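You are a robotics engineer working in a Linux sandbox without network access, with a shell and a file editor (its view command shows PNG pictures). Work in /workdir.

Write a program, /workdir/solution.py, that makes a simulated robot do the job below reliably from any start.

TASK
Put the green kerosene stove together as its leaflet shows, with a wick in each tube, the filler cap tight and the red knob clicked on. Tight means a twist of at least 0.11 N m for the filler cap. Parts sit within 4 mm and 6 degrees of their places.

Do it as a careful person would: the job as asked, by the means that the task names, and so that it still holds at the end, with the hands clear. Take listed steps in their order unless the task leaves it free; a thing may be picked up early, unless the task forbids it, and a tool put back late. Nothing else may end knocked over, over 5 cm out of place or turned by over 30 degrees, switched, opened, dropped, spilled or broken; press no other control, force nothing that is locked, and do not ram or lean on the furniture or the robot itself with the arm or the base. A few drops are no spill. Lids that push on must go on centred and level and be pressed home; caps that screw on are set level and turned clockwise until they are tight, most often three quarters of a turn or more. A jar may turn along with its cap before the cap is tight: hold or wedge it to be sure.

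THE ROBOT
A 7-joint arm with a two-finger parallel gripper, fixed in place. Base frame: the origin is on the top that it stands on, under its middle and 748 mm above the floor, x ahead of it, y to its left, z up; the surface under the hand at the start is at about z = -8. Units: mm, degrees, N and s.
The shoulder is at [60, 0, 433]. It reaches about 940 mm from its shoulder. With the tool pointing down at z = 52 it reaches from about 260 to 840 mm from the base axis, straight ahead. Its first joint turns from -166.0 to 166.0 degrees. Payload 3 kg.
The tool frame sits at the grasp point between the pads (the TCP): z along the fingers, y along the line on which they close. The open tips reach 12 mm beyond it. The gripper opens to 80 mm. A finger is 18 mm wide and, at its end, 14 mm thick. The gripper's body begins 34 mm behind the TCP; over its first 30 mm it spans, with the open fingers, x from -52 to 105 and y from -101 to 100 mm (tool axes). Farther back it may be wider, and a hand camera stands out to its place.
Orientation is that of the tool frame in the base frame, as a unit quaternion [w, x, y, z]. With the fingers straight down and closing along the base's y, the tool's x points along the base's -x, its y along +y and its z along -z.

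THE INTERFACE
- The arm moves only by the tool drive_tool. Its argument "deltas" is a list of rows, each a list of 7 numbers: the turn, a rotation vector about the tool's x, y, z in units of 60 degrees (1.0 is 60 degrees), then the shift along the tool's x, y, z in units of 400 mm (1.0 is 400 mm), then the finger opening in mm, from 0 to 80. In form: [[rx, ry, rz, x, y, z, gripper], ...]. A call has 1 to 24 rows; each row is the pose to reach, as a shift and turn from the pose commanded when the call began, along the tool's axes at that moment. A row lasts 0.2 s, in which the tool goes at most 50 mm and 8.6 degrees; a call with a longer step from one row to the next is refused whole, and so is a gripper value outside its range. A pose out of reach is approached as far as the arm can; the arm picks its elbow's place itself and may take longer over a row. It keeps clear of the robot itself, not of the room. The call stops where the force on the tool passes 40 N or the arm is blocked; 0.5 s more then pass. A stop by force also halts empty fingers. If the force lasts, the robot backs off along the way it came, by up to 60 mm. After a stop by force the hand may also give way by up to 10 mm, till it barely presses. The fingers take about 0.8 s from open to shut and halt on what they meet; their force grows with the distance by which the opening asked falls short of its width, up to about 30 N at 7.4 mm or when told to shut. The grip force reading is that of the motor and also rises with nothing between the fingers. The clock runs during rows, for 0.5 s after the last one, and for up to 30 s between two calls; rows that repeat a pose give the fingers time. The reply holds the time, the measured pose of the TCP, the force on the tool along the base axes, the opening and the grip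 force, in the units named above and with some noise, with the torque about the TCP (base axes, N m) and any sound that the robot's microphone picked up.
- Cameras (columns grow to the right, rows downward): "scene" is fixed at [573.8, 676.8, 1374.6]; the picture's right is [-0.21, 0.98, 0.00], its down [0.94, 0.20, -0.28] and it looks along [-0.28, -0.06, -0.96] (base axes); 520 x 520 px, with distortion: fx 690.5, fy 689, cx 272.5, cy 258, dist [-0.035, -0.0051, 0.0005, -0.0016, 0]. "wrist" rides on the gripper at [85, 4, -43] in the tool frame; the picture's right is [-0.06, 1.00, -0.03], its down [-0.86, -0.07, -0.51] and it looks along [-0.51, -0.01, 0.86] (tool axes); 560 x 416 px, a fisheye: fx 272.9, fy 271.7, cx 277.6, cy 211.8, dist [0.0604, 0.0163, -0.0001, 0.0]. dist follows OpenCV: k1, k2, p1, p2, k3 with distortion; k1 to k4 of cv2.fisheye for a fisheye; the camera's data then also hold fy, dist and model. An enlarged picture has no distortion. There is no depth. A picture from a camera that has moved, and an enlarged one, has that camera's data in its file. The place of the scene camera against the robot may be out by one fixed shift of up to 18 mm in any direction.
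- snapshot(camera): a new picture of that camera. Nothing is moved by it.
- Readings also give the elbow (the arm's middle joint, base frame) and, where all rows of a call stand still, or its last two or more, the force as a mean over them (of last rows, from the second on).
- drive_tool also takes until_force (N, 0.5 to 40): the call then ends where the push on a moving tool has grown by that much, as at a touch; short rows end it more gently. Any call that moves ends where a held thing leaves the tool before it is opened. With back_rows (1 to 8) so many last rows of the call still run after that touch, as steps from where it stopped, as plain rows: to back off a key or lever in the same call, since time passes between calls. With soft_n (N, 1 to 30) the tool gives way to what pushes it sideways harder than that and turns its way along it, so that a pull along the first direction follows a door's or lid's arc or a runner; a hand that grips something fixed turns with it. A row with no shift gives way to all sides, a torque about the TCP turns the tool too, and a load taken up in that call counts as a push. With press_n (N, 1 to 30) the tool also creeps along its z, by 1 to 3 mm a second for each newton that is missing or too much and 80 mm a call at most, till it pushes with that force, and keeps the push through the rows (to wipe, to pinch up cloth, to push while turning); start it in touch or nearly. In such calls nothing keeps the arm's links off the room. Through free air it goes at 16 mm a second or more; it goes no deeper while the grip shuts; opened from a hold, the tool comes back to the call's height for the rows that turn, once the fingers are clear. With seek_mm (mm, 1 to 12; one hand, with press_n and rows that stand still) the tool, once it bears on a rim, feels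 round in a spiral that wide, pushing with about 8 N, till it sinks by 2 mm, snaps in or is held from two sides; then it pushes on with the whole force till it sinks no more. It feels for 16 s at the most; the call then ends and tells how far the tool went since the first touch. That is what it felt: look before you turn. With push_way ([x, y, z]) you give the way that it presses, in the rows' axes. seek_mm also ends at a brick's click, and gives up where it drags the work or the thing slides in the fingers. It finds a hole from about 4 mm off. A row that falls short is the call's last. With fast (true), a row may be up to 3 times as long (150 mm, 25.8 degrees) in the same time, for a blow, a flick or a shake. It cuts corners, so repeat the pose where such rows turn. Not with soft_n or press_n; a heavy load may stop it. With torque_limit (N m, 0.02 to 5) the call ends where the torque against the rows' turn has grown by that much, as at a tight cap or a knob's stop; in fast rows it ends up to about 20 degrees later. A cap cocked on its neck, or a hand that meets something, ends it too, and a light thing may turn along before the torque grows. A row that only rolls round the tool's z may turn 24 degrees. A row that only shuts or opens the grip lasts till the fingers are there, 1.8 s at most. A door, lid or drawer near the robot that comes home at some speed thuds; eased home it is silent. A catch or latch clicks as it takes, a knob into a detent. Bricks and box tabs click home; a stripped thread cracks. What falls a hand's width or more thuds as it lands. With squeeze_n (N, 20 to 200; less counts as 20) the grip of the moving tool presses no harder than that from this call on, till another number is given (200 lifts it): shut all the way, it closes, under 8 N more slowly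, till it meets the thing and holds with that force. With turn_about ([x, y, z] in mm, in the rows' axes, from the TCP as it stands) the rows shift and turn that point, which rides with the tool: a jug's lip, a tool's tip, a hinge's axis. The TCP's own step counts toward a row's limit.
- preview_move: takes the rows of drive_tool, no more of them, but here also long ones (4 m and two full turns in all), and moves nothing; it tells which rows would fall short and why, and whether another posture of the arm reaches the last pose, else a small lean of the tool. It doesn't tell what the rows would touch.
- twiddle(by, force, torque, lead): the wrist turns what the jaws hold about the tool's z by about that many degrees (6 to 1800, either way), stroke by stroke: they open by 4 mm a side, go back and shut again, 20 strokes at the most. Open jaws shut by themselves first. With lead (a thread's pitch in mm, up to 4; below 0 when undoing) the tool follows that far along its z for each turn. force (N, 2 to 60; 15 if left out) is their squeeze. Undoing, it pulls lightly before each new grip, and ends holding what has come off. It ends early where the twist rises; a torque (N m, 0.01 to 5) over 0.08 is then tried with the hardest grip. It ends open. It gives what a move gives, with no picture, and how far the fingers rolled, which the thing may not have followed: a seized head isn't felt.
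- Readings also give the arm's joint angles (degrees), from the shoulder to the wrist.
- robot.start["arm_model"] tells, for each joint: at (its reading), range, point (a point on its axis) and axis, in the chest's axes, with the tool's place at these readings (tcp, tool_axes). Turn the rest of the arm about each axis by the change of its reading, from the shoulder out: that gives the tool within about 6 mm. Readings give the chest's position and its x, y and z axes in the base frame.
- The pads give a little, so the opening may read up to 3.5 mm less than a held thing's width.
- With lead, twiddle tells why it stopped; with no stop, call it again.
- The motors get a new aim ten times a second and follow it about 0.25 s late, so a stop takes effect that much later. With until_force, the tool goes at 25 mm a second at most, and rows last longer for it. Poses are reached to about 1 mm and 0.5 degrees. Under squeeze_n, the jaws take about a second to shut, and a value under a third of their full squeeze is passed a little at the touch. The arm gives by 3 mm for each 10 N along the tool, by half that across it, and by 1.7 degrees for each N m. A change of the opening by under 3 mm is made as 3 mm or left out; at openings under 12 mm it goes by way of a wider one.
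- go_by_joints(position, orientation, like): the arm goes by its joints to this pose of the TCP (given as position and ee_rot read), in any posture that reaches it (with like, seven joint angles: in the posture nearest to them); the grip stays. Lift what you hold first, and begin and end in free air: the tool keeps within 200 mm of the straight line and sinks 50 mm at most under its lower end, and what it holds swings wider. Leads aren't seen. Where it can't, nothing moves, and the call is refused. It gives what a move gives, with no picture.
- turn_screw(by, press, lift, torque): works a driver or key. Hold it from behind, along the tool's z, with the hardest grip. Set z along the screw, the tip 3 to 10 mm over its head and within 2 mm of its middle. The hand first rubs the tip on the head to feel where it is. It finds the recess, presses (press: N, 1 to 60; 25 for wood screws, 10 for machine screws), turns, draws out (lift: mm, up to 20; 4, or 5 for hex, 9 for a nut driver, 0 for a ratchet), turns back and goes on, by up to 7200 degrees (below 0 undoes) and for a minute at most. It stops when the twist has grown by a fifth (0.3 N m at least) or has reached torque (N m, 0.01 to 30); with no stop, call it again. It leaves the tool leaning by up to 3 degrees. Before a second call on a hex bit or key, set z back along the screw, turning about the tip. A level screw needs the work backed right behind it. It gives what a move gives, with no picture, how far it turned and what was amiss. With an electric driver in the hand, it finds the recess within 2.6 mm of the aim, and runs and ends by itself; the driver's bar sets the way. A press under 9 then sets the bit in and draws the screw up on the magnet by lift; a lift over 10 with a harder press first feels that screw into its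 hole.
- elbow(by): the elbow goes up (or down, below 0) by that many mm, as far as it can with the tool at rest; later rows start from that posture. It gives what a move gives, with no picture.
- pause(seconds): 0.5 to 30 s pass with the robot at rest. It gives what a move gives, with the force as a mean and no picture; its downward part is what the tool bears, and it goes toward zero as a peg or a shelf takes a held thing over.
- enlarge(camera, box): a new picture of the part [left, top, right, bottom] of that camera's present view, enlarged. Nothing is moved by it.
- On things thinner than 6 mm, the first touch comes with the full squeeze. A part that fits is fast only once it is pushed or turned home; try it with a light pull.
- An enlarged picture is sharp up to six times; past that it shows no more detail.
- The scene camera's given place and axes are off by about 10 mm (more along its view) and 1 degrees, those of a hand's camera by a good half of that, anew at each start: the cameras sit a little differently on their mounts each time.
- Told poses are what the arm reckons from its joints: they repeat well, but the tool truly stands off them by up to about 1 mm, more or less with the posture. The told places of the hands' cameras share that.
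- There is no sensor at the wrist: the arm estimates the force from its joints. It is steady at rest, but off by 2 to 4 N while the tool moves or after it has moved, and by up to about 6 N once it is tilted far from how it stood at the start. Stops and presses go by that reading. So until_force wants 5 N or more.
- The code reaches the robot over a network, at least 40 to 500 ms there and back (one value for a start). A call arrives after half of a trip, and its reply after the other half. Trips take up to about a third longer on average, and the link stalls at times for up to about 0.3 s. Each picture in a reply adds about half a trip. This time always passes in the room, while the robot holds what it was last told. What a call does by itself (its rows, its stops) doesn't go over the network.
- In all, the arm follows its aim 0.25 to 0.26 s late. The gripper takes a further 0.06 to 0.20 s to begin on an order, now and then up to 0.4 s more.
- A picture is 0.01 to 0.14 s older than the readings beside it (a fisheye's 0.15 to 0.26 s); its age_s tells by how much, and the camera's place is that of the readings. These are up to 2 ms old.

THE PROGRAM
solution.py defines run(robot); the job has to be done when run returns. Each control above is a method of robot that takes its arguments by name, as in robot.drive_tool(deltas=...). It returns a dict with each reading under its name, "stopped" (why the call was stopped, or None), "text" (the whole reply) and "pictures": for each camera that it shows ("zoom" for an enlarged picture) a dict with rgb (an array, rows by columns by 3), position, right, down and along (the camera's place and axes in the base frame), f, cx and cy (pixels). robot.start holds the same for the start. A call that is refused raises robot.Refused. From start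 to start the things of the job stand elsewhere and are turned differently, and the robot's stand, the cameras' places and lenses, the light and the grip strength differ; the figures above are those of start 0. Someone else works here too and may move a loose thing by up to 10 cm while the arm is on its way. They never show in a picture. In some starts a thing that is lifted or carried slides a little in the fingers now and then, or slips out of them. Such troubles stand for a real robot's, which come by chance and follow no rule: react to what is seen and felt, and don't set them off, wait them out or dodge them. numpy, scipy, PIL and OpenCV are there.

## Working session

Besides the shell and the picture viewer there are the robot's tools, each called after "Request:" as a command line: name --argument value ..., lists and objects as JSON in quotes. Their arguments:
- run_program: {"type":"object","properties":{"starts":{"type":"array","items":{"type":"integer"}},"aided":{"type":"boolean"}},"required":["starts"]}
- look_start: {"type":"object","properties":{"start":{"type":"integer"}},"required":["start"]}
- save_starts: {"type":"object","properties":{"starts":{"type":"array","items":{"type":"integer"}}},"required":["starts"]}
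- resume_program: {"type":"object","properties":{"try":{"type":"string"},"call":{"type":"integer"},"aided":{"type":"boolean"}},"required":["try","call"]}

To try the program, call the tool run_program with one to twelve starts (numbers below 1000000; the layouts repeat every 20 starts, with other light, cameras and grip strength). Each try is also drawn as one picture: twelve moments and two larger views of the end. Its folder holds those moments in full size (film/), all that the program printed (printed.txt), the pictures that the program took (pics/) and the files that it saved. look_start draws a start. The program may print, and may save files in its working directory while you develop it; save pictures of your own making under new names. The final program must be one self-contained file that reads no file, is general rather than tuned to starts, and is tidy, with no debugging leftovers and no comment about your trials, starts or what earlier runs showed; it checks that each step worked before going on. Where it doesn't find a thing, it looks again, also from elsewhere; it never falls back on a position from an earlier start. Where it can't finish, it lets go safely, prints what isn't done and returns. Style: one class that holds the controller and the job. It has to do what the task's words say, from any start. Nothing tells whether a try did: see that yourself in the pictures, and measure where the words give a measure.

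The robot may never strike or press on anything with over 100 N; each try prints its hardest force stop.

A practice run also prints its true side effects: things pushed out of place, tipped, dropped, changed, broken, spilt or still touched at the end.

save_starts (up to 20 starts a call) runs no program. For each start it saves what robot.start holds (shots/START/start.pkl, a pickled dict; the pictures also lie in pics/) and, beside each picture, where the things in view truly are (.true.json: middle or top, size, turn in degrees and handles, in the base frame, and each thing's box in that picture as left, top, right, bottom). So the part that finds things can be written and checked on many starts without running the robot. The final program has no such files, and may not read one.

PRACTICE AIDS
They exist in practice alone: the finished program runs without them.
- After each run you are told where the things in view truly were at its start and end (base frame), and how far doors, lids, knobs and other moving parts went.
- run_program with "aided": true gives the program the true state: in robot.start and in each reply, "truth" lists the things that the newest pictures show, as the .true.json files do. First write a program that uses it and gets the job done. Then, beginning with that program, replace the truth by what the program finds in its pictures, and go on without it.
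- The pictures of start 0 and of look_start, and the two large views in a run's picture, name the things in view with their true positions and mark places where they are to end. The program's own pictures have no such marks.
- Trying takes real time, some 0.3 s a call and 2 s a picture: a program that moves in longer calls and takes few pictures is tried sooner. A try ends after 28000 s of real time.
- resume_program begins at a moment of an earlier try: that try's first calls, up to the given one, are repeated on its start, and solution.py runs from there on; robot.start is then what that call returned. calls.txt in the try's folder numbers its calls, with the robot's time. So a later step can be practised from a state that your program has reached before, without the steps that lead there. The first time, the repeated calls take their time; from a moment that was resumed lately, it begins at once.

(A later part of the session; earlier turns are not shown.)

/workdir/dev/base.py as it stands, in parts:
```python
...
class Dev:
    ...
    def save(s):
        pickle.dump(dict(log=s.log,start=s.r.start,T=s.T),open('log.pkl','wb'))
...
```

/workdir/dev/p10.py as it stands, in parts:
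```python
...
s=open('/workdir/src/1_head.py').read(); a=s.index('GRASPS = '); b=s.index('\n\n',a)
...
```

```bash
cd /workdir; sed -n 800,1587p solution.py
```

```text
# ---------------------------------------------------------------- the controller and the job

class StoveJob:
    """Drives the arm and assembles the stove. A step that goes wrong raises RuntimeError and is tried again."""

    def __init__(self, robot):
        self.robot = robot
        self.reply = self.tool = self.aim = None
        self.clicked = False
        self.note(robot.pause(seconds=1))
        self.opening = 80.0
        self.lens = robot.snapshot(camera="wrist")["pictures"]["wrist"]
        self.mount = inv(self.tool) @ camera_pose(self.lens)
        self.fix = np.eye(4)
        self.scale = 1.0
        self.table = 0.0
        self.tank = None
        self.fitted = []
        self.loose = []
        self.load = None
        self.clutter = np.zeros((0, 3))
        self.ground = PLATE
        self.stations = self.first_views = None
        self.last_seen = self.tool
        self.blocked = []

    # ------------------------------------------------------------ moving

    def note(self, reply):
        self.reply = reply
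        self.tool = frame(reply["position"])
        self.tool[:3, :3] = Rotation.from_quat(np.roll(reply["ee_rot"], -1)).as_matrix()
        self.aim = self.tool
        self.clicked |= bool(re.search("heard:.*(snap|click)", reply.get("text", "")))

    def rows(self, poses):
        """Rows count from the commanded pose, which self.aim keeps track of."""
        changes = [inv(self.aim) @ pose for pose in poses]
        return [np.r_[turn_of(change) / 60, change[:3, 3] / 400, self.opening].tolist() for change in changes]

    def drive(self, poses, **options):
        """One call through these poses."""
        self.note(self.robot.drive_tool(deltas=self.rows(poses), **options))
        miss = inv(poses[-1]) @ self.tool
        if not self.reply["stopped"] and "press_n" not in options and norm(miss[:3, 3]) < 8 and norm(turn_of(miss)) < 3:
            self.aim = poses[-1] @ frame(0.35 * miss[:3, 3], 0.35 * turn_of(miss))
        if self.load:
            self.last_seen = self.tool
            if self.reply["finger_gap"] < 0.4 * self.load.gap and self.reply["finger_force"] < 0.9 * self.load.force:
                self.load = None
                raise RuntimeError("it slipped out of the fingers")

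    def follow(self, poses, **options):
        """Goes through the poses and tells whether it got to the last."""
        poses = in_rows(self.aim, poses)
        for first in range(0, len(poses), 23):
            leg = poses[first:first + 23]
            self.drive(leg + leg[-1:], **options)
            if self.reply["stopped"] or apart(leg[-1], self.tool) > 8:
                return False
        return True

    def move(self, goal, step=40, **options):
        return self.follow(path(self.aim, goal, step), **options)

    def feel(self, goal, step=10):
        """Goes slowly to the goal, ending at a touch that is felt twice; tells whether it got there."""
        touched = None
        while not self.move(goal, step, until_force=6):
            if touched is not None and apart(touched, goal) < apart(self.tool, goal) + 1.5:
                return False
            touched, step = self.tool, min(step, 2.5)
        return True

    def settle(self, goal):
        for _ in range(3):
            if norm(goal[:2, 3] - self.tool[:2, 3]) > 0.5:
                self.move(goal, 3, until_force=6)

    def grip(self, squeeze=200):
        """Shuts the fingers and tells how wide they stay."""
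        self.opening = 0.0
        for _ in range(3):
            self.drive([self.aim], squeeze_n=squeeze)
            if not self.reply["stopped"]:
                break
        return self.reply["finger_gap"]

    def release(self):
        self.opening, self.load = min(80.0, self.reply["finger_gap"] + 8), None
        for _ in range(3):
            self.drive([self.aim])
            if not self.reply["stopped"]:
                break

    def obstacles(self, *without):
        """The tops of all that is known to stand around."""
        tops = [self.clutter, np.c_[PLATE, np.full(len(PLATE), 45)], circle(SHOULDER[:2], 85, 290, 40)]
        tops += [hull_of(part.model, part.pose) for part in self.loose if all(part is not other for other in without)]
        return np.vstack(tops + [hull_of(self.stove(), self.tank)])

    def nearby(self, pose, *without):
        tops = self.obstacles(*without)
        points = columns(tops[norm(tops[:, :2] - pose[:2, 3], axis=1) < 280], pose[2, 3] - 25)
        return points[np.unique(np.round(points / 5), axis=0, return_index=True)[1]]

    def route(self, goal):
        """Poses over all obstacles to the goal, or to as low over it as is clear. A load is carried low."""
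        if self.tank is None:
            return path(self.aim, at_least(goal, 300), 35)
        spread, margin, least = (22, 12, 30) if self.load else (45, 30, 150)
        unseen = [around_base(around, radius, 280) for around in (self.stations[0] - 10, self.stations[-1] + 10)
                  for radius in range(100, 1000, 10)]
        below = skyline(np.vstack([self.obstacles(), unseen]), spread)

        def lift(placed):
            return (np.maximum(below(placed) + margin, self.table + least) - placed[:, 2]).max()

        poses, heights = [self.aim] + long_path(self.aim, goal, 20), []
        for pose in poses:
            points = [box_points(*box, 15) for box in finger_boxes(self.reply["finger_gap"]) + body_boxes(pose)]
            points = np.vstack(points + ([hull_of(self.load.model, self.load.held)] if self.load else []))
            pose = raised(pose, lift(carry(pose, points)))
            heights.append(pose[2, 3] + max(0, lift(carry(eased(pose), points))))
        heights[0], heights[-1] = max(heights[0], self.aim[2, 3]), max(heights[-1], goal[2, 3])
        heights = np.minimum(np.maximum.accumulate(heights), np.maximum.accumulate(heights[::-1])[::-1])
        steps = np.abs(np.subtract.outer(range(len(poses)), range(len(poses))))
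        heights = (heights - 20 * np.maximum(steps - 1, 0)).max(1)
        poses = [raised(pose, height - pose[2, 3]) for pose, height in zip(poses, heights)]
        return path(self.aim, poses[0], 25) + poses[1:]

    def rise(self, by):
        self.move(raised(self.aim, by), 10)

    def go_by_joints(self, goal, like):
        turn = np.roll(Rotation.from_matrix(goal[:3, :3]).as_quat(), 1)
        try:
            self.note(self.robot.go_by_joints(position=goal[:3, 3].tolist(), orientation=turn.tolist(), like=like))
        except self.robot.Refused:
            self.move(goal)

    def swing(self, goal):
        """Climbs, and goes by the joints to a pose high in the air, into the posture with the elbow straight up."""
        place = self.tool[:3, 3]
        high = downward(around_base(azimuth(place), np.clip(distance_out(place), 380, 620), 380), heading_of(self.tool))
        if place[2] < 340 and not self.follow(self.route(high)):
            if self.reply["stopped"]:
                raise RuntimeError("the hand was stopped on its way up")
            self.go_by_joints(high, self.reply["joint angles"])
        self.go_by_joints(goal, [azimuth(goal[:3, 3]), 0, 0, 110, 0, 70, -45 - wrist_turn(goal)])

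    def unhook(self):
        """Frees an arm that begins with its forearm behind the robot's mast: round the back and over the base."""
        if self.reply["elbow"][0] < -80 and azimuth(self.tool[:3, 3]) > 90:
            self.move(downward(around_base(145, 520, 450), 190 + wrist_turn(self.tool)))
            self.move(downward(around_base(179, 480, 550), 179))
            self.go_by_joints(downward(around_base(179, 130, 850), 179, 30), [160, -30, 20, 60, 0, 60, 0])
            self.go_by_joints(downward(around_base(80, 130, 850), 80, 30), [80, -30, 0, 60, 0, 60, 0])

    def wound_up(self):
        aside = polar(1, azimuth(self.tool[:3, 3]) + 90) @ (self.reply["elbow"] - SHOULDER)[:2]
        return abs(aside) > 110 or abs(self.reply["joint angles"][2]) > 60 or abs(self.reply["joint angles"][4]) > 110

    def fly(self, goal):
        """Goes along the route to the goal, setting right an arm that has wound up."""
        for again in (False, True):
            if again or self.wound_up() and not self.load:
                around = np.clip(azimuth(self.tool[:3, 3]), -90, 90)
                self.swing(downward(around_base(around, 520, 400), around + 45 + wrist_turn(goal)))
            if self.follow(self.route(goal)) or not self.reply["stopped"] and self.follow(self.route(goal)):
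                return
            if self.reply["stopped"]:
                break
        self.blocked.append(goal)
        raise RuntimeError("the hand was stopped on its way")

    def lower(self, goal, step=10):
        if not self.feel(goal, step) and apart(goal, self.tool) > 3:
            raise RuntimeError("the hand met something on its way down")

    def best_in_reach(self, options):
        """The cheapest of some (cost, tool's pose, ...); a steep pose is first tried out without moving."""
        for option in sorted(options, key=lambda option: option[0])[:120]:
            if tilt_of(option[1]) > STEEP:
                return option
            poses = long_path(self.aim, raised(option[1], 150), 100)
            rows = self.rows([eased(pose) for pose in poses[::len(poses) // 20 + 1]] + [option[1]])
            if "every row is in reach" in self.robot.preview_move(deltas=rows)["text"]:
                return option
        raise RuntimeError("it is out of reach")

    # ------------------------------------------------------------ looking

    def stove(self):
        return model_of("tank", self.scale, self.fitted)

    def look(self, point=None, radius=95):
        """A view from the wrist once it is at rest, enlarged around the point where that shows more."""
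        time.sleep(0.3)
        half = np.inf
        if point is not None:
            eye = SimpleNamespace(lens=self.lens, pose=self.tool @ self.mount @ self.fix)
            half = self.lens["f"] * np.arctan(radius / norm(point - eye.pose[:3, 3]))
        if half < 165:
            middle = np.clip(project(eye, point), half, np.array(self.lens["rgb"].shape[1::-1]) - half)
            box = [int(edge) for edge in np.r_[middle - half, middle + half]]
            view = make_view(self.robot.enlarge(camera="wrist", box=box)["pictures"]["zoom"], self.fix)
        else:
            view = make_view(self.robot.snapshot(camera="wrist")["pictures"]["wrist"], self.fix)
        view.tool = view.told @ inv(self.mount)
        view.screens = [(self.load.model, view.tool @ self.load.held)] if self.load else []
        blank_hand(view, view.tool, self.reply["finger_gap"])
        return view

    def hover(self, around, radius, height, target):
        """Brings the camera high over the work, looking at the table the target's distance out."""
        slant = np.degrees(np.arctan2(target - radius, height) - np.arctan2(-self.mount[0, 2], self.mount[2, 2]))
        self.swing(downward(around_base(around, radius, height), around, slant) @ frame(-self.mount[:3, 3]))

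    def overview(self, around, radius):
        self.hover(around, radius, 540, 520)
        return self.look()

    def screens(self, *without):
        """What may hide things in a view."""
        parts = [part for part in self.loose if all(apart(part.pose, pose) > 15 for pose in without)]
        return [(part.model, part.pose) for part in parts] + [(self.stove(), self.tank)]

    def facing(self, point, heading, distance, pitch=0.0, roll=0.0):
        """The tool's pose from which its camera sees the point well clear of the fingers."""
        sight = distance * np.array([-np.sin(np.radians(26)), 0, np.cos(np.radians(26))])
        return downward(point, heading, pitch, roll) @ frame(-sight - self.mount[:3, 3])

    def inspect(self, model, pose, earlier=()):
        """A close view of what is expected at the pose, from a new side where little hides it."""
        middle, radius = ball_of(model, pose)
        radius = max(95, radius + 10)
        distance = max(2.1 * radius, (self.table + 250 - middle[2]) / 0.9)
        screens = self.screens(pose)[:-1] if model.shape == "tank" else self.screens(pose)
        options = []
        for heading, pitch in product(heading_of(self.tool) + np.arange(0, 360, 20), (0, 20, -25, -50)):
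            tool = self.facing(middle, heading, distance, pitch)
            eye = SimpleNamespace(pose=tool @ self.mount)
            if reachable(tool):
                covered = sum(hidden(eye, hull_of(model, pose), *screen).mean() for screen in screens)
                alike = sum(max(0, 1.5 - 2 * apart(eye.pose, view.pose) / distance) for view in earlier)
                turning = abs(wrist_turn(tool)) + abs(wrist_turn(tool) - wrist_turn(self.tool))
                options.append((covered + alike + abs(pitch) / 100 + turning / 1200, tool))
        if not options:
            raise RuntimeError("it can't be looked at")
        self.fly(cheapest(options)[1])
        view = self.look(middle, radius)
        view.screens += screens
        return view

    def calibrate(self):
        """Finds the tank, and by it the stove's size, the table's height and the camera mount's error."""
        start = np.clip(azimuth(self.tool[:3, 3]), -80, 80)
        for around in np.clip(start + np.array([0, -30, 30, -70, 70, 0]), -105, 105):
            view = self.overview(around, 500)
            grid = ground_grid(view.pose[:2, 3] - 500, view.pose[:2, 3] + 500, 2.5)
            hints = [hint for size in np.arange(0.88, 1.12, 0.025)
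                     for hint in peaks(rim_map([view], grid, rims_of(model_of("tank", size), -5)), grid, 100, 1)]
            if self.measure_tank(max(hints, key=lambda hint: hint[0])[1]):
                return
        raise RuntimeError("the tank was not found")

    def measure_tank(self, near):
        views, sightings = [], []
        for turn, distance, pitch, roll in ((0, 330, -15, 0), (-80, 230, 0, 0), (0, 230, -22, -22),
                                            (0, 230, -22, 22), (95, 230, 0, 0), (0, 230, 0, 0)):
            middle = np.r_[near, 80]
            if not self.move(self.facing(middle, azimuth(middle) + turn, distance, pitch, roll)):
                continue
            view = self.look(middle, 105)
            sighting = spot_bare_tank(view, near)
            if sighting[2] > 0.65:
                views.append(view)
                sightings.append(sighting)
                near = sightings[0][0][:2, 3]
            elif not views:
                return False
        if len(views) < 5:
            return False
        fix, tank, scale, stray = solve_mount(views, sightings)
        if stray > 3 or abs(scale - 1) > 0.2:
            return False
        self.fix, self.tank, self.scale, self.table = fix, tank, scale, tank[2, 3]
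        self.stations = azimuth(tank[:3, 3]) + np.arange(-80, 61, 10)
        return True

    def track_tank(self, view, give=1.5):
        """Follows the tank, which slides easily, and tells whether the view shows it about where it was."""
< truncated lines 296-494 >
...p.maximum(wanted + radius - norm(places - pose[:2, 3], axis=1), 0) / 2
        merit = self.surveyed(grid, 15) / (1 + cost.reshape(grid.shape[:2]))
        return [(1 / score, place) for score, place in peaks(merit, grid, 40, 8)]

    def stances(self):
        """Some poses of the tool that rest the load on the table at the origin, as (cost, pose)."""
        stances = []
        for pitch in range(-80, 81, 2):
            pose = downward((0, 0, 0), 0, pitch) @ self.load.held
            foot = np.r_[ball_of(self.load.model, pose)[0][:2], hull_of(self.load.model, pose)[:, 2].min()]
            tool = downward((0, 0, self.table) - foot, 0, pitch)
            tool = raised(tool, max(0, self.table + 1 - tips_height(tool, 0)))
            if crowding(frame((500, 0, 0)) @ tool, 0, self.clutter[:0], self.table) < 1:
                stances.append((tilt_of(pose) / 2 + 10 * (tilt_of(pose) > 101), tool))
        return sorted(stances, key=lambda stance: stance[0])[:17:4]

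    def set_down(self, due):
        """Sets the load on the table, as nearly upright as the hand allows and out of the way of the kind of part
        that is due. Tells where."""
        self.track_load(self.look())
        options, stances = [], self.stances()
        for cost, place in self.free_places(due):
            points = self.nearby(frame(np.r_[place, self.table]))
            regrips = [downward(np.r_[place, self.table + 22], heading, PITCHES[0]) for heading in range(0, 360, 15)]
            regrips = [self.strain(tool, 45, points) if reachable(tool) else 80 for tool in regrips]
            for heading, (lean, stance) in product(range(0, 360, 15), stances):
                tool = frame(np.r_[place, 0], (0, 0, heading)) @ stance
                pose = tool @ self.load.held
                later = regrips[round(bearing(pose[:, 2]) / 15) % 24] * (tilt_of(pose) > 12)
                if reachable(tool):
                    strain = self.strain(tool, self.load.gap + 10, points)
                    options.append(((cost + later) / 2 + lean + strain, tool, place))
        _, tool, place = self.best_in_reach(options)
        self.fly(tool)
        self.feel(raised(tool, -2), 3)
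        self.release()
        self.move(self.aim @ frame((0, 0, -35)), 6)
        self.rise(100)
        return place

    def take(self, part):
        _, grip, hold, part.pose, _ = self.plan_grip(part)
        held, back = inv(grip) @ part.pose, frame((0, 0, -30 * (tilt_of(part.pose) > 15) * bool(hold.aside)))
        self.opening, self.last_seen = hold.width * self.scale + 15, part.pose
        self.fly(raised(grip @ back, 90))
        self.confirm(part)
        self.lower(raised(part.pose @ inv(held) @ back, 40))
        self.confirm(part)
        if back[2, 3]:
            self.lower(part.pose @ inv(held) @ back, 3)
        self.lower(part.pose @ inv(held), 3)
        gap, upright = self.grip(), tilt_of(held) > 150 and tilt_of(part.pose) < 60
        if not max(0.25, upright * hold.width * self.scale - 4) < gap < hold.width * self.scale + 2.5:
            raise RuntimeError("the fingers did not close on it")
        self.loose = [other for other in self.loose if other is not part]
        self.load = SimpleNamespace(kind=part.kind, gap=gap, force=self.reply["finger_force"],
                                    held=inv(self.tool) @ part.pose, upright=upright,
                                    model=model_of("held wick" if part.kind == "wick" else part.kind, self.scale))
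        self.load.held[1, 3] = held[1, 3]
        self.rise(30)

    def confirm(self, part):
        """Makes sure that a part still stands where it was seen, unless it is hidden from here."""
        hull = hull_of(part.model, part.pose)
        view = self.look(hull.mean(0), max(95, 1.1 * ball_of(part.model, part.pose)[1]))
        view.screens = self.screens(part.pose)
        if len(outline(part.model, part.pose, view)[0]) < 20:
            return
        trials = [frame(shift) @ part.pose for shift in product(*[np.arange(-5, 5.1, 0.5)] * 2, [0])]
        pose, _ = refit(view, part.model, part.pose, trials, (0.6, 0.6, 0, 0, 0, 0.5), frame(hull.mean(0)))
        if not shows(view, part.model, pose, 0.35):
            raise RuntimeError("it isn't where it was")
        part.pose = pose

    # ------------------------------------------------------------ putting on

    def track_load(self, view):
        """Finds how the part sits between the fingers, where it may have slid, swung or, held by its wall, turned."""
        slide, yaw = (0, 8) if GRASPS[self.load.kind].aside else (1 if self.load.kind == "wick" else 5, 0)
        swings = range(-30, 31, 2) if self.load.kind in ("cap", "knob", "spreader") else range(-15, 16)
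        trials = [view.tool @ frame((x, 0, z), (0, swing, 0) + turn * self.load.held[:3, 2]) @ self.load.held
                  for x, turn in product(range(-slide, slide + 1), range(-yaw, yaw + 1))
                  for z, swing in product(range(-4, 10), swings)]
        view.screens = [(self.stove(), self.tank)]
        pose, _ = refit(view, self.load.model, view.tool @ self.load.held, trials,
                        (slide / 6 + yaw / 10, 0.3, 1, 0.7, 1.5, 0.7 + yaw / 10), view.tool)
        self.load.held = inv(view.tool) @ pose
        view.screens = [(self.load.model, pose)]

    def plan_turn(self, seat, clear):
        """By how much the part is best turned on its seat, for the sake of the hand and its camera."""
        points, options = self.nearby(seat), []
        for turn in range(0, 360, 120 if self.load.kind == "stand" else 10):
            tool = seat @ spin(turn) @ inv(self.load.held)
            eye = SimpleNamespace(pose=raised(tool, clear) @ self.mount)
            covered = hidden(eye, hull_of(self.load.model, raised(seat, clear)), self.stove(), self.tank).mean()
            options.append((self.strain(tool, self.load.gap + 10, points) - 100 * reachable(tool) + 8 * covered
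                            + abs(wrist_turn(tool) - wrist_turn(self.tool)) / 180, turn))
        return min(options)[1]

    def seat_pose(self, seat):
        return self.tank @ frame(self.scale * np.array(seat))

    def seated_tool(self, seat, turn):
        """Where the tool stands when what it holds is on its seat."""
        return self.seat_pose(seat) @ spin(turn) @ inv(self.load.held)

    def lowest(self, tool, kind):
        """The tool's pose, raised as far as is needed to keep the finger tips off the stove."""
        return raised(tool, max(0, self.table + GRASPS[kind].floor * self.scale - tips_height(tool, -28)))

    def line_up(self, give):
        view = self.look()
        self.track_load(view)
        if not self.track_tank(view, give):
            raise RuntimeError("the tank isn't seen where it was")

    def place(self, kind, seat):
        """Lowers what the hand holds into its seat and lets it go there."""
        clear, guided = self.scale * np.array(ENTRIES[kind])
        turn = self.plan_turn(self.seat_pose(seat), clear)
        self.fly(self.seated_tool(seat, turn))
        self.line_up(1.5)
        self.feel(at_least(self.seated_tool(seat, turn), self.aim[2, 3]))
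        self.lower(raised(self.seated_tool(seat, turn), clear))
        self.line_up(0.3)
        goal = self.seated_tool(seat, turn)
        self.settle(raised(goal, clear))
        self.clicked = False
        for options in ({}, {"seek_mm": 3}):
            if self.feel(self.lowest(raised(goal, -1), kind), 2.5) or self.tool[2, 3] < goal[2, 3] + guided:
                break
            self.drive([self.aim] * 4, press_n=8, push_way=(-self.aim[2, :3]).tolist(), **options)
        else:
            if self.tool[2, 3] > goal[2, 3] + guided:
                raise RuntimeError("it did not go down into its seat")
        self.release()
        self.rise(25)

    def press(self, point, forces):
        """Presses on a point with the shut fingers, harder and harder until something clicks."""
        place = point + (0, 0, 12)
        points = self.nearby(frame(place))
        tool = min((downward(place, heading) for heading in range(0, 360, 10)),
                   key=lambda pose: self.strain(pose, 0, points) - 100 * reachable(pose))
        self.fly(tool)
        self.opening = 0.0
        self.lower(raised(tool, 6))
        self.feel(raised(tool, -1), 2)
        for force in forces:
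            if not self.clicked:
                self.drive([self.aim] * 8, press_n=force)
        self.rise(35)

    def plan_strokes(self, place):
        """The heading from which the hand can turn clockwise about this place, and by how much."""
        points = self.nearby(frame(place))
        headings = azimuth(place) + 45 + np.arange(140, -121, -10)
        costs = [self.strain(downward(place, heading), 38 * self.scale, points) for heading in headings]
        _, first, count = min((max(costs[first:first + count + 1]) - count / 2, first, count)
                              for count in range(3, 13) for first in range(len(headings) - count))
        return headings[first], 10 * count

    def twist(self):
        """Tries the cap with a short turn. Its twist is the torque that goes when the fingers open."""
        self.grip(24)
        self.drive([self.aim @ spin(angle) for angle in (2, 4, 6)])
        held = self.reply["ft_torque"][2]
        self.release()
        return held - self.reply["ft_torque"][2]

    def tighten(self, seat):
        """Screws the cap down in strokes that leave the hand room, until it is measured to be tight."""
        place = carry(self.seat_pose(seat), (0, 0, 12 + 10 * self.scale))
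        heading, stroke = self.plan_strokes(place)
        opening = GRASPS["cap"].width * self.scale + 9
        self.fly(downward(place, heading))
        self.opening = opening
        self.lower(downward(place + (0, 0, 3), heading))
        for turn in range(0, 1440, stroke):
            self.opening = opening
            self.drive([self.aim])
            if not self.move(downward(place + (0, 0, max(0, 3 - turn / 180)), heading)):
                break
            self.note(self.robot.twiddle(by=stroke, force=20, torque=1.45 * TIGHT, lead=2))
            if "twist" in (self.reply["stopped"] or ""):
                if any(self.twist() > 1.2 * TIGHT for _ in range(6)):
                    return
            elif self.reply["stopped"]:
                break
        raise RuntimeError("it did not get tight")

    def locate(self, kind, seat):
        """Looks for the part on or over its seat; gives its pose, or None."""
        model = model_of(kind, self.scale)
        view = self.inspect(model, self.seat_pose(seat))
        view.screens[-1] = (model, self.seat_pose(seat))
        self.track_tank(view)
        view.screens[-1] = (self.stove(), self.tank)
        leans = [0] if kind == "wick" else range(-8, 9, 2)
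        trials = [self.seat_pose(seat) @ frame((0, 0, height), (a, b, 0))
                  for height, a, b in product(range(0, ENTRIES[kind][0], 2), leans, leans)]
        pose, quality = refit(view, model, self.seat_pose(seat), trials, (0.5, 0.5, 1, 1, 1, 0))
        if kind != "wick":
            return pose if quality > 0.55 else None
        empty_tube = brassiness(view, pose, 31 * self.scale) > brassiness(view, self.tank, 103 * self.scale) + 0.52
        return pose if quality > 0.68 and not empty_tube else None

    def is_home(self, pose, seat):
        if pose is None:
            return False
        miss = (pose - self.seat_pose(seat))[:3, 3]
        return norm(miss[:2]) < 3.3 and abs(miss[2]) < 2.4 and tilt_of(pose) < 4

    def secure(self, kind, seat, pose):
        """Tightens, clicks, nudges or sets anew a part that is on its seat, and tells whether it is home then."""
        if kind == "cap":
            self.tighten(seat)
        elif kind == "knob":
            self.press(carry(pose, (0, 0, 17.8 * self.scale)), (14, 22, 30, 30))
            if not self.clicked:
                raise RuntimeError("it did not click")
        elif self.is_home(pose, seat):
            return True
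        elif kind == "wick":
            self.clicked = False
            self.press(carry(pose, (0, 0, 54 * self.scale)), (6,))
        else:
            self.take(SimpleNamespace(kind=kind, model=model_of(kind, self.scale), pose=pose))
            self.place(kind, seat)
        return self.is_home(self.locate(kind, seat), seat)

    # ------------------------------------------------------------ the job

    def withdraw(self):
        """Gets the hand up and clear, after a setback or at the end."""
        self.blocked.append(self.tool)
        for _ in range(3):
            try:
                if not self.load and self.opening < 1:
                    self.release()
                self.rise(30)
                return self.fly(at_least(self.aim, 300))
            except (RuntimeError, self.robot.Refused) as why:
                print(f"While drawing back: {why}")

    def let_go(self):
        """Puts down what the hand still holds when the job can't be finished."""
        for _ in range(3):
            try:
                if self.load:
                    self.set_down(None)
            except (RuntimeError, self.robot.Refused) as why:
                print(f"While letting go: {why}")
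                self.withdraw()

    def fit(self, kind, seat):
        """One step of the leaflet."""
        for attempt in range(6):
            try:
                if attempt:
                    self.find_tank()
                pose = self.locate(kind, seat) if attempt and not self.load else None
                if pose is None:
                    missing = kind if attempt and self.first_views else None
                    if not self.load and (missing or not self.first_views):
                        self.survey(missing, attempt)
                    if not self.load and not self.is_unchanged(kind):
                        self.survey(missing, attempt)
                    self.pick(kind)
                    self.place(kind, seat)
                    pose = self.locate(kind, seat)
                if pose is None or not self.secure(kind, seat, pose):
                    raise RuntimeError("it does not sit on its seat")
                return self.fitted.append((kind, seat))
            except (RuntimeError, self.robot.Refused) as why:
                print(f"{NAMES[kind]}: {why}")
                self.withdraw()
        raise RuntimeError(f"the {NAMES[kind]} could not be put on")

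    def assemble(self):
        try:
            self.unhook()
            self.calibrate()
            for kind, seat in STEPS:
                self.fit(kind, seat)
            print("The stove is put together.")
        except (RuntimeError, self.robot.Refused) as why:
            print(f"Stopped: {why}. Not done:", ", ".join(NAMES[kind] for kind, _ in STEPS[len(self.fitted):]))
            self.let_go()
        self.withdraw()


def run(robot):
    StoveJob(robot).assemble()
```

```bash
cd /workdir; python -c "
from PIL import Image
import glob
d='runs/039_start210/'
fs=[d+'film/09_1134s.png',d+'film/10_1334s.png']+[d+'pics/%s.png'%n for n in ['475_zoom','477_wrist','487_zoom','489_zoom','492_wrist','563_wrist','565_zoom','567_zoom','573_wrist','577_zoom']]
W=Image.new('RGB',(1600,1200))
for i,f in enumerate(fs):
    im=Image.open(f).convert('RGB'); im.thumbnail((400,400)); W.paste(im,(i%4*400,i//4*400))
W.save('v/a.png')"
```

```text
(no output)
```

View /workdir/v/a.png

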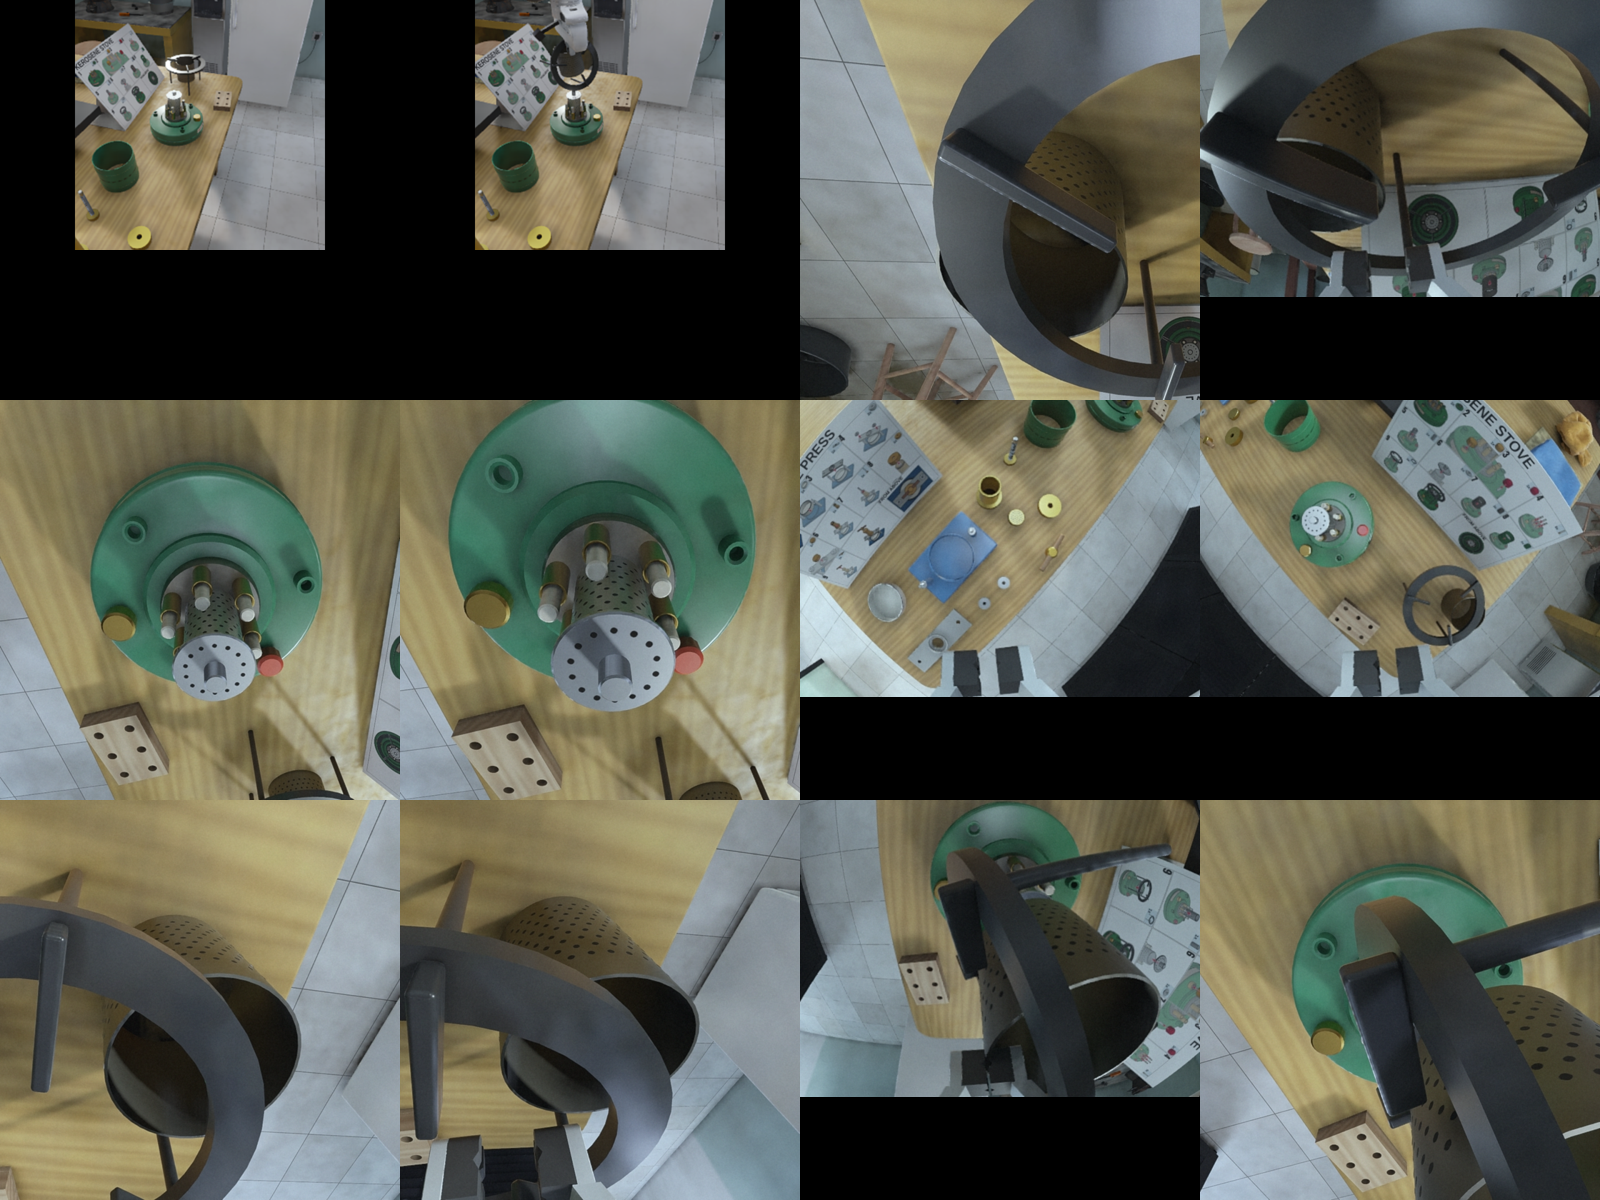

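```bash
cd /workdir; sed -n 1093,1296p solution.py
```

```text
    def track_tank(self, view, give=1.5):
        """Follows the tank, which slides easily, and tells whether the view shows it about where it was."""
        pose = refine([view], self.stove(), self.tank, (give, give, 0, 0, 0, give / 1.5), reaches=(6, 4, 2.5, 2))
        there = shows(view, self.stove(), pose)
        if there:
            self.tank = pose
        return there

    def find_tank(self):
        """Looks at the whole tank until a view shows it where it was expected."""
        model, before, views = self.stove(), self.tank, []
        while len(views) < 4:
            views.append(view := self.inspect(model, self.tank, views))
            self.track_tank(view)
            others = spot(view, model, self.tank[:3, 3], 120) if support(view, model, self.tank) < 0.75 else []
            poses = [self.tank] + [other @ spin(angle) for other, _ in others for angle in range(0, 360, 60)]
            pose = max(poses, key=lambda pose: support(view, model, pose) - norm(turn_of(inv(before) @ pose)) / 500)
            if shows(view, model, pose):
                self.tank, expected = pose, self.tank
                if apart(pose, expected) < 6:
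                    return
        raise RuntimeError("the tank was not found")

    def wanted(self, kind):
        """How many parts of this kind are still to be found."""
        known = [k for k, _ in self.fitted] + [part.kind for part in self.loose + [self.load] if part]
        return [k for k, _ in STEPS].count(kind) - known.count(kind)

    def survey(self, missing=None, effort=0):
        """Looks over the whole work place for the loose parts and for whatever else stands there."""
        views = [self.overview(around, (540, 440)[k % 2]) for k, around in enumerate(self.stations)]
        self.first_views = self.first_views or views
        rim = np.array([around_base(around + more, 960, 0) for around in self.stations for more in (-20, 0, 20)])
        grid = ground_grid(rim.min(0), rim.max(0), 2.0)
        self.clutter, self.loose = with_boards(relief(views, grid, self.table), self.table), []
        self.find_tank()
        for kind in ("stand", "shield", "outer", "inner", "wick", "spreader", "knob", "cap"):
            if kind != missing or kind == "wick":
                self.find(kind, views, grid, 0)
        if missing:
            self.find_fallen(missing, views, grid, effort)
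            self.find(missing, views, grid, effort)
        for model, pose in [(part.model, part.pose) for part in self.loose] + [(self.stove(), self.tank)]:
            self.clutter = self.clutter[inside(self.clutter, hull_of(model, pose)) < -14]
            self.ground = np.vstack([self.ground, hull_of(model, pose)[:, :2]])

    def is_unchanged(self, kind):
        """Whether the stove and the tall parts on the way to a part of this kind still stand where they stood."""
        ends = [self.tank] + [part.pose for part in self.loose if part.kind == kind][:1]
        view = self.overview(np.mean([azimuth(pose[:3, 3]) for pose in ends]), 500)
        things = self.screens()
        for model, pose in things:
            view.screens = [other for other in things if other[1] is not pose]
            in_view = len(outline(model, pose, view)[0]) > len(outline(model, pose, view, screened=False)[0]) / 2
            if in_view and ball_of(model, pose)[1] > 40:
                if not shows(view, model, refine([view], model, pose, (1, 1, 0, 0, 0, 0))):
                    return False
        return True

    def find(self, kind, views, grid, effort):
        """Has a close look at each place where the wide views suggest a standing part of this kind."""
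        if not self.wanted(kind):
            return
        model = model_of("stored wick" if kind == "wick" else kind, self.scale)
        level = self.table + HOLDER_FLOOR * self.scale * (kind == "wick")
        hints = []
        for score, place in peaks(rim_map(views, grid, rims_of(model, level)) * self.surveyed(grid), grid, 15, 16):
            pose = frame(np.r_[place, level])
            fits = [match(view, model, pose, [pose])[0] + has_colour(view, model, pose) / 2
                    for view in sorted(views, key=lambda view: apart(view.pose, pose))[:6]]
            if not self.taken(pose):
                hints.append((score + np.mean(sorted(fits)[3:]) - max(0, apart(pose, self.tank) - 400) / 600, pose))
        for _, hint in sorted(hints, key=lambda hint: -hint[0])[:3 + self.wanted(kind) + effort]:
            close = []
            while len(close) < 2 and self.wanted(kind) and not self.taken(hint):
                try:
                    close.append(self.inspect(model, hint, close))
                except RuntimeError:
                    break
                for pose, quality in spot(close[-1], model, hint[:3, 3], *((100, 12) if kind == "wick" else (20, 2))):
                    like_socket = kind == "wick" and norm((close[-1].pose - pose)[:2, 3]) < 45
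                    if quality > 0.72 and not like_socket and self.wanted(kind) and not self.taken(pose):
                        self.loose.append(SimpleNamespace(kind=kind, model=model, pose=pose))

    def find_fallen(self, kind, views, grid, effort):
        """Searches where the wide views show something new, the nearer to where the part was lost the sooner."""
        middle, radius = ball_of(model_of(kind, self.scale), frame((0, 0, self.table)))
        on_tank = norm(grid - self.tank[:2, 3], axis=2) < 108 * self.scale
        change = cv2.GaussianBlur(novelty(self.first_views, views, grid, middle[2] + 60 * on_tank), (0, 0), radius / 3)
        change = change * self.surveyed(grid) / (1 + on_tank + (norm(grid - self.last_seen[:2, 3], axis=2) / 500) ** 2)
        for _, place in peaks(change, grid, 40 + radius, 2 + 2 * effort):
            if self.wanted(kind):
                self.search(kind, place, max(0.85 - 0.05 * effort, 0.68))

    def search(self, kind, place, least=0.72):
        """Looks from four sides for a part that lies anyhow near this place, on the table or on the stove."""
        model, near, views = model_of(kind, self.scale), frame(np.r_[place, self.table]), []
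        (middle, radius), out = ball_of(model, near), distance_out(place)
        for aside, back in ((-230, 80), (0, -80), (0, 270), (230, 80)):
            around = np.clip(azimuth(place) + bearing((out, aside)), self.stations[0] - 10, self.stations[-1] + 10)
            self.hover(around, np.clip(out - back, 330, 680), 430, out)
            views.append(self.look(middle, radius + 75))
            views[-1].screens = self.screens()
        known = [self.seat_pose(seat) for other, seat in self.fitted if other == kind]
        known += [part.pose for part in self.loose if part.kind == kind]
        heights = (0, 55, 110) if apart(near, self.tank) < 150 + radius else (0,)
        found = [(-quality, pose) for height in heights
                 for pose, quality in spot_fallen(views, model, near[:3, 3] + (0, 0, height), self.table, known)
                 if quality > least and hull_of(model, pose)[:, 2].min() < self.table + heights[-1] + 40]
        if found:
            pose = rested(model, cheapest(found)[1], self.table)
            self.loose.append(SimpleNamespace(kind=kind, model=model, pose=pose))

    def surveyed(self, places, margin=-8):
        """Which places lie in the arm's reach and, by this angle, inside the sector that the wide views cover."""
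        x, y = np.moveaxis(places - SHOULDER[:2], -1, 0)
        aside = np.abs(np.degrees(np.arctan2(y, x)) - self.stations.mean())
        return (aside < np.ptp(self.stations) / 2 - margin) & (np.abs(np.hypot(x, y) - 535) < 385)

    def taken(self, pose):
        return apart(pose, self.tank) < 105 * self.scale or any(apart(pose, part.pose) < 15 for part in self.loose)

    # ------------------------------------------------------------ picking up

    def grips(self, part):
        """All ways to take a part, as (tool's pose, grasp, part's pose). A sleeve's top is the end that is taken."""
        pose = part.pose if part.kind == "stand" else part.pose @ spin(bearing(part.pose[2]))
        turned_over = upended(pose, GRASPS[part.kind].mirror * self.scale)
        hull = hull_of(part.model, pose)
        floor = hull[:, 2].min() + 1.5
        pitches = range(-102, 103, 6) if tilt_of(pose) > 10 else range(-42, 43, 7)
        headings = range(0, 360, 15 if part.kind == "stand" else 10)
        holds = [(GRASPS[part.kind], pose), (GRASPS_FROM_BELOW[part.kind], turned_over)]
        if part.kind == "inner" and tilt_of(pose) > 60:
            holds += [(INNER_BY_WALL, pose), (INNER_BY_WALL, turned_over)]
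        for hold, end in holds:
            for pitch, heading, side in product(pitches, headings, {-hold.aside, hold.aside}):
                height = hold.tips * self.scale + polar(6, abs(pitch)).sum()
                tool = end @ downward(np.r_[polar(side * self.scale, heading + 90), height], heading, pitch)
                tool = tool @ frame((0, 0, -6))
                lift = max(0, floor - tips_height(tool, hold.width * self.scale + 15))
                tool = frame(lift * np.r_[-end[:2, 2], 1]) @ tool
                if tilt_of(tool) > 112 and abs(tool[2, 1]) < 0.6 and lift < 12.5:
                    yield tool, hold, end if part.kind in SLEEVES else pose
        for pitch, heading in product(range(-28, 29, 7), headings) if tilt_of(pose) > 60 else ():
            tool = downward(ball_of(part.model, pose)[0], heading, pitch)
            width = np.ptp(hull @ tool[:3, 1])
            if width < 65 and abs(tool[:, 1] @ pose[:, 2]) > 0.97:
                yield raised(tool, max(0, floor - tips_height(tool, 0))), grasp(0, width / self.scale, 0), pose

    def plan_grip(self, part, *without):
        """The grip that leaves the hand room and is nearest to the part's axis, as (cost, *grip, strain)."""
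        hull, options = hull_of(part.model, part.pose), []
        points = self.nearby(frame(np.r_[hull[:, :2].mean(0), hull[:, 2].max() / 2]), part, *without)
        for tool, hold, pose in [grip for grip in self.grips(part) if reachable(grip[0])]:
            own = np.vstack([hull, columns(hull[norm(hull[:, :2] - tool[:2, 3], axis=1) > 30], tool[2, 3])])
            strain = self.strain(tool, hold.width * self.scale + 15, np.vstack([points, own]) if hold.aside else points)
            options.append((strain + righting(inv(tool) @ pose) + 20 * abs(tool[2, 1]), tool, hold, pose, strain))
        return self.best_in_reach(options)

    def strain(self, tool, opening, points):
        """A cost for how awkward a pose of the hand is, or has proved to be."""
        failed = sum(apart(tool, other) < 60 and norm(turn_of(inv(other) @ tool)) < 35 for other in self.blocked)
        stretch = max(0, norm(reach_of(tool)) - ARM_REACH[1] + 14)
        return crowding(tool, opening, points, self.table) + (wrist_turn(tool) / 90) ** 2 + stretch + 10 * failed

    def pick(self, kind):
        """Takes a part so that it can be put on. One that has fallen over is stood up first."""
        leave = [kind, "wick"]
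        for _ in range(7):
            if not self.load:
                self.take(self.choose(kind, leave))
            if self.load.kind == kind and self.load.upright:
                return
            leave.append(self.load.kind)
            self.search(self.load.kind, self.set_down(kind))
        raise RuntimeError("it could not be stood up")

    def choose(self, kind, leave):
        """The part of this kind that is easiest to get at, or else a loose neighbour that is in its way."""
        plans = [(*self.plan_grip(part), part) for part in self.loose if part.kind == kind]
        if not plans:
            raise RuntimeError("it was not found")
        *_, strain, part = cheapest(plans)
        if strain > 18:
            plans += [(self.plan_grip(part, other)[0] + self.plan_grip(other)[0] + 12, other) for other in self.loose
                      if other.kind not in leave and apart(other.pose, part.pose) < 260]
        return cheapest(plans)[-1]

    def free_places(self, due):
        """Places on the table where the load leaves room around the stove and the parts, as (cost, place)."""
        radius = max(40, rims_of(self.load.model, 0)[0][0] if self.load.kind != "wick" else 0)
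        beside = self.clutter[(inside(self.clutter, self.ground) > -150) & (self.clutter[:, 2] < self.table + 60), :2]
        grid = ground_grid(self.tank[:2, 3] - 450, self.tank[:2, 3] + 450, 10)
        places, tops = grid.reshape(-1, 2), self.obstacles()
        room = np.min([KDTree(tops[:, :2]).query(places)[0], KDTree(tops[tops[:, 2] > 200, :2]).query(places)[0] - 90,
                       inside(places, np.vstack([self.ground, beside])) + 15], axis=0) - radius
        cost = (norm(places - self.tool[:2, 3], axis=1) / 40 + np.abs(norm(places - SHOULDER[:2], axis=1) - 520) / 20
                + np.maximum(60 - room, 0) / 4 + 8 * np.maximum(12 - room, 0))
        for pose, wanted in [(part.pose, 130 if part.kind == due else 70) for part in self.loose] + [(self.tank, 160)]:
            cost += np.maximum(wanted + radius - norm(places - pose[:2, 3], axis=1), 0) / 2
        merit = self.surveyed(grid, 15) / (1 + cost.reshape(grid.shape[:2]))
        return [(1 / score, place) for score, place in peaks(merit, grid, 40, 8)]
```

```bash
cd /workdir; sed -n 1,96p solution.py; sed -n 230,300p solution.py
```

```text
"""Puts the kerosene stove together in the leaflet's order.

Lengths are in mm and angles in degrees; a pose is a 4 x 4 matrix in the base frame.
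"""
import re
import time
from itertools import product
from types import SimpleNamespace

import cv2
import numpy as np
from numpy.linalg import inv, norm
from scipy.optimize import least_squares
from scipy.spatial import KDTree
from scipy.spatial.transform import Rotation


def polar(radius, angle):
    return radius * np.array([np.cos(np.radians(angle)), np.sin(np.radians(angle))])


def drum(radius, low, high, edges, at=(0.0, 0.0), bore=0.0):
    """An upright cylinder. Edges names what shows: (t)op, (f)oot, (s)ides, the bore's (T)op and (F)oot."""
    return SimpleNamespace(radius=radius, low=low, high=high, edges=edges, at=np.array(at), bore=bore)


def grasp(tips, width, mirror, aside=0.0, floor=0.0):
    """How high the finger tips hold a part and across what width, about which height this is mirrored for a
    grip from below, how far off the part's axis they hold, and how low they may go on the stove."""
    return SimpleNamespace(tips=tips, width=width, mirror=mirror, aside=aside, floor=floor)


# The stove at its nominal size; each part's origin is the middle of its foot.
TUBES = [polar(34.43, 60 * k) for k in range(6)]
SOCKETS = [polar(88, 90 + 120 * k) for k in range(3)]
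NECK = polar(86, -90)
SPINDLE = polar(86.7, 30)
HOLDER_FLOOR = 5.8
SHAPES = {
    "tank": [drum(107.1, 0, 56.3, "t"), drum(61.0, 60, 67.6, "t"), drum(56.9, 60, 71.5, "t"),
             drum(45.2, 72, 79.2, "t"), drum(43.0, 72, 83.5, "t"),
             drum(20.5, 84, 98.5, "t"), drum(16.9, 84, 103.4, "t"),
             drum(10.6, 60, 72.4, "t", NECK), drum(8.24, 73, 73.65, "t", NECK),
             drum(2.93, 60, 77.7, "t", SPINDLE)]
            + [d for at in TUBES for d in (drum(7.77, 84, 115.6, "t", at, 7), drum(5.98, 114, 114.6, "t", at))]
            + [d for at in SOCKETS for d in (drum(8.9, 60, 75.6, "t", at, 7), drum(5.03, 73, 73.5, "t", at))],
    "cap": [drum(14.9, 0, 14.0, "tfsF", bore=11.9), drum(12.9, 14, 16.0, "t")],
    "knob": [drum(13.2, 0, 14.0, "fsF", bore=4.5), drum(13.45, 14, 14.7, "t"), drum(10.45, 14.7, 17.8, "t")],
    "wick": [drum(5.45, 1.0, 16.1, "tfs"), drum(5.25, 16.1, 53.2, "ts")],
    "held wick": [drum(5.45, 1.6, 16.1, "tfs"), drum(5.3, 16.1, 53, "s"), drum(4.6, 53, 54, "t")],
    "stored wick": [drum(6.4, 0, 20.2, "t"), drum(5.3, 20.2, 53.2, "ts")],
    "inner": [drum(22.6, 0, 84.8, "tfsTF", bore=20.9)],
    "spreader": [drum(17.7, 0, 8.0, "f"), drum(28.8, 8, 10.0, "tf"), drum(27.95, 10, 11.8, "t"),
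                 drum(7.5, 12, 26.9, "ts"), drum(6.5, 26.9, 27.85, "t")],
    "outer": [drum(47.2, 0, 100.0, "tfsTF", bore=45.45)],
    "shield": [drum(63.9, 0, 114.6, "tfsTF", bore=62.0)],
    "stand": [drum(96.55, 121, 130, "tfTF", bore=75.6)] + [drum(4.0, 2, 121, "fs", at) for at in SOCKETS],
}
BARS = [(np.r_[polar(44, a) + polar(side, a + 90), 143], np.r_[polar(94, a) + polar(side, a + 90), 143])
        for a in (90, 210, 330) for side in (-3, 3)]
RIMS = {"tank": [(107.1, 56.3), (61, 67.6)], "cap": [(14.2, 14.5)], "knob": [(13.3, 14.5)],
        "stored wick": [(5.3, 53.0)], "inner": [(22.8, 84.8)], "spreader": [(28.7, 10)],
        "outer": [(47.4, 100)], "shield": [(64.1, 114.6)], "stand": [(96.55, 128), (75.6, 126)]}
GRASPS = {"cap": grasp(6.5, 29.4, 7.5, floor=73), "knob": grasp(7, 26.4, 8, floor=72.5),
          "wick": grasp(38, 10.6, 27, floor=117), "inner": grasp(67, 45.2, 42.4, floor=139),
          "spreader": grasp(14, 15, 9), "outer": grasp(91, 1.8, 50, 46.3, floor=172.7),
          "shield": grasp(105, 1.9, 57.3, 63, floor=173), "stand": grasp(118, 21, 125.5, 86.1, floor=176)}
GRASPS_FROM_BELOW = {**GRASPS, "spreader": grasp(-1.5, 57.6, 9)}
INNER_BY_WALL = grasp(77, 2.5, 42.4, 21.5)
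SLEEVES = ("inner", "outer", "shield")

# The leaflet's steps: each part and its seat in the tank's frame.
STEPS = ([("cap", (*NECK, 63.5)), ("knob", (*SPINDLE, 66))] + [("wick", (*at, 83.5)) for at in TUBES]
         + [("inner", (0, 0, 83.5)), ("spreader", (0, 0, 159.3)), ("outer", (0, 0, 71.5)),
            ("shield", (0, 0, 60)), ("stand", (0, 0, 60))])
# How far over its seat a part is still clear of everything, and from how far over it the seat guides it.
ENTRIES = {"cap": (17, 6), "knob": (17, 6), "wick": (37, 22), "inner": (59, 18), "spreader": (15, 4),
           "outer": (20, 11), "shield": (20, 10), "stand": (22, 12)}
TIGHT = 0.11
NAMES = {"cap": "filler cap", "knob": "red knob", "wick": "wick", "inner": "inner sleeve", "spreader": "spreader",
         "outer": "outer sleeve", "shield": "heat shield", "stand": "pot stand", "tank": "tank"}

SHOULDER = np.array([60.0, 0.0, 433.0])
ARM_REACH = (216, 716)
STEEP = 149
PITCHES = (-54, 28)
PLATE = np.array(list(product(range(-170, 171, 20), repeat=2)))


# ---------------------------------------------------------------- geometry

def cheapest(options):
    """Of some tuples that begin with a cost, the one that costs least."""
    return min(options, key=lambda option: option[0])


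    """Like path, but a tool that leans far stands up for the way between, so that the wrist doesn't flip over."""
    stops = [start] + [downward(p[:3, 3], heading_of(p)) for p in (start, end) if tilt_of(p) < STEEP] + [end]
    return [pose for one, other in zip(stops, stops[1:]) for pose in path(one, other, step)]


def finger_boxes(opening):
    """The fingers as boxes (middle, half size) in the tool's frame."""
    return [box for side in (-1, 1) for box in (((0, side * (opening / 2 + 7), 3), (9, 7, 9)),
                                                ((0, side * (opening / 2 + 12), -11), (10, 9, 5)),
                                                ((0, side * (opening / 2 + 18), -25), (10, 9, 9)))]


def body_boxes(tool):
    """The hand's body, its camera, the wrist and the forearm's end, likewise."""
    wrist, reach = wrist_of(tool), reach_of(tool)
    elbow = SHOULDER + reach / 2 + (0, 0, np.sqrt(max(355 ** 2 - reach @ reach / 4, 0)))
    return [((0, 0, -52), (20, 101, 18)), ((0, 0, -90), (28, 101, 20)), ((-36, 0, -78), (16, 16, 32)),
            ((63, 0, -79), (47, 20, 32)), ((0, 0, -195), (50, 50, 85)), (wrist - (0, 0, 33), (55, 55, 90)),
            (wrist + 110 * unit(carry(inv(tool), elbow) - wrist), (50, 50, 50))]


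def tips_height(tool, opening):
    return carry(tool, list(product((-9, 9), (-opening / 2 - 14, opening / 2 + 14), [12])))[:, 2].min()


def box_points(middle, half, spacing):
    axes = [np.linspace(-h, h, int(2 * h / spacing) + 2) for h in half]
    return middle + np.stack(np.meshgrid(*axes), axis=-1).reshape(-1, 3)


def crowding(tool, opening, points, table):
    """A cost for how near the hand comes to the points or the table; from about 10 on, it touches."""
    local = carry(inv(tool), points)
    cost = 0.0
    for boxes, wanted, floor in ((finger_boxes(opening), 8, table), (body_boxes(tool), 25, table + 3)):
        for middle, half in boxes:
            room = (np.abs(local - middle) - half).max(1).min(initial=99)
            lowest = carry(tool, middle)[2] - np.abs(tool[2, :3]) @ half
            cost += 4 * max(0, 1 - room / wanted) + 3 * max(0, 2 - room) + 6 * max(0, floor - lowest)
    return cost


def righting(held):
    """A cost for getting a part upright that is held like this; over a table, the hand leans only so far."""
    slant, pitch = 180 - tilt_of(held), bearing(-held[2::-2, 2])
    left = tilt_of(downward((0, 0, 0), 0, np.clip(pitch, *PITCHES)) @ held)
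    return min(slant, 30) / 4 + left / 4 + 10 * ((slant > 30) + (left > 45) + (left > 101))


def inside(points, region):
    """How far each point lies within the region's outline, seen from above."""
    edge = cv2.convexHull(np.float32(region[:, :2]))
    return np.array([cv2.pointPolygonTest(edge, point[:2], True) for point in points])


def skyline(tops, spread):
    """A function that tells the greatest height within the spread of some points."""
    def cells(points):
        return tuple(np.clip(np.round(points[:, :2].T / 5).astype(int) + 300, 0, 599))

    heights = np.full((600, 600), -99, np.float32)
    np.maximum.at(heights, cells(tops), tops[:, 2])
    heights = cv2.dilate(heights, cv2.getStructuringElement(cv2.MORPH_ELLIPSE, (2 * (spread // 5) + 1,) * 2))
    return lambda points: heights[cells(points)]


def columns(tops, floor):
    """Fills the space under these points, as the hand comes from above."""
    points = np.vstack([tops - [0, 0, depth] for depth in range(0, 300, 15)])
    return points[points[:, 2] > floor]
```

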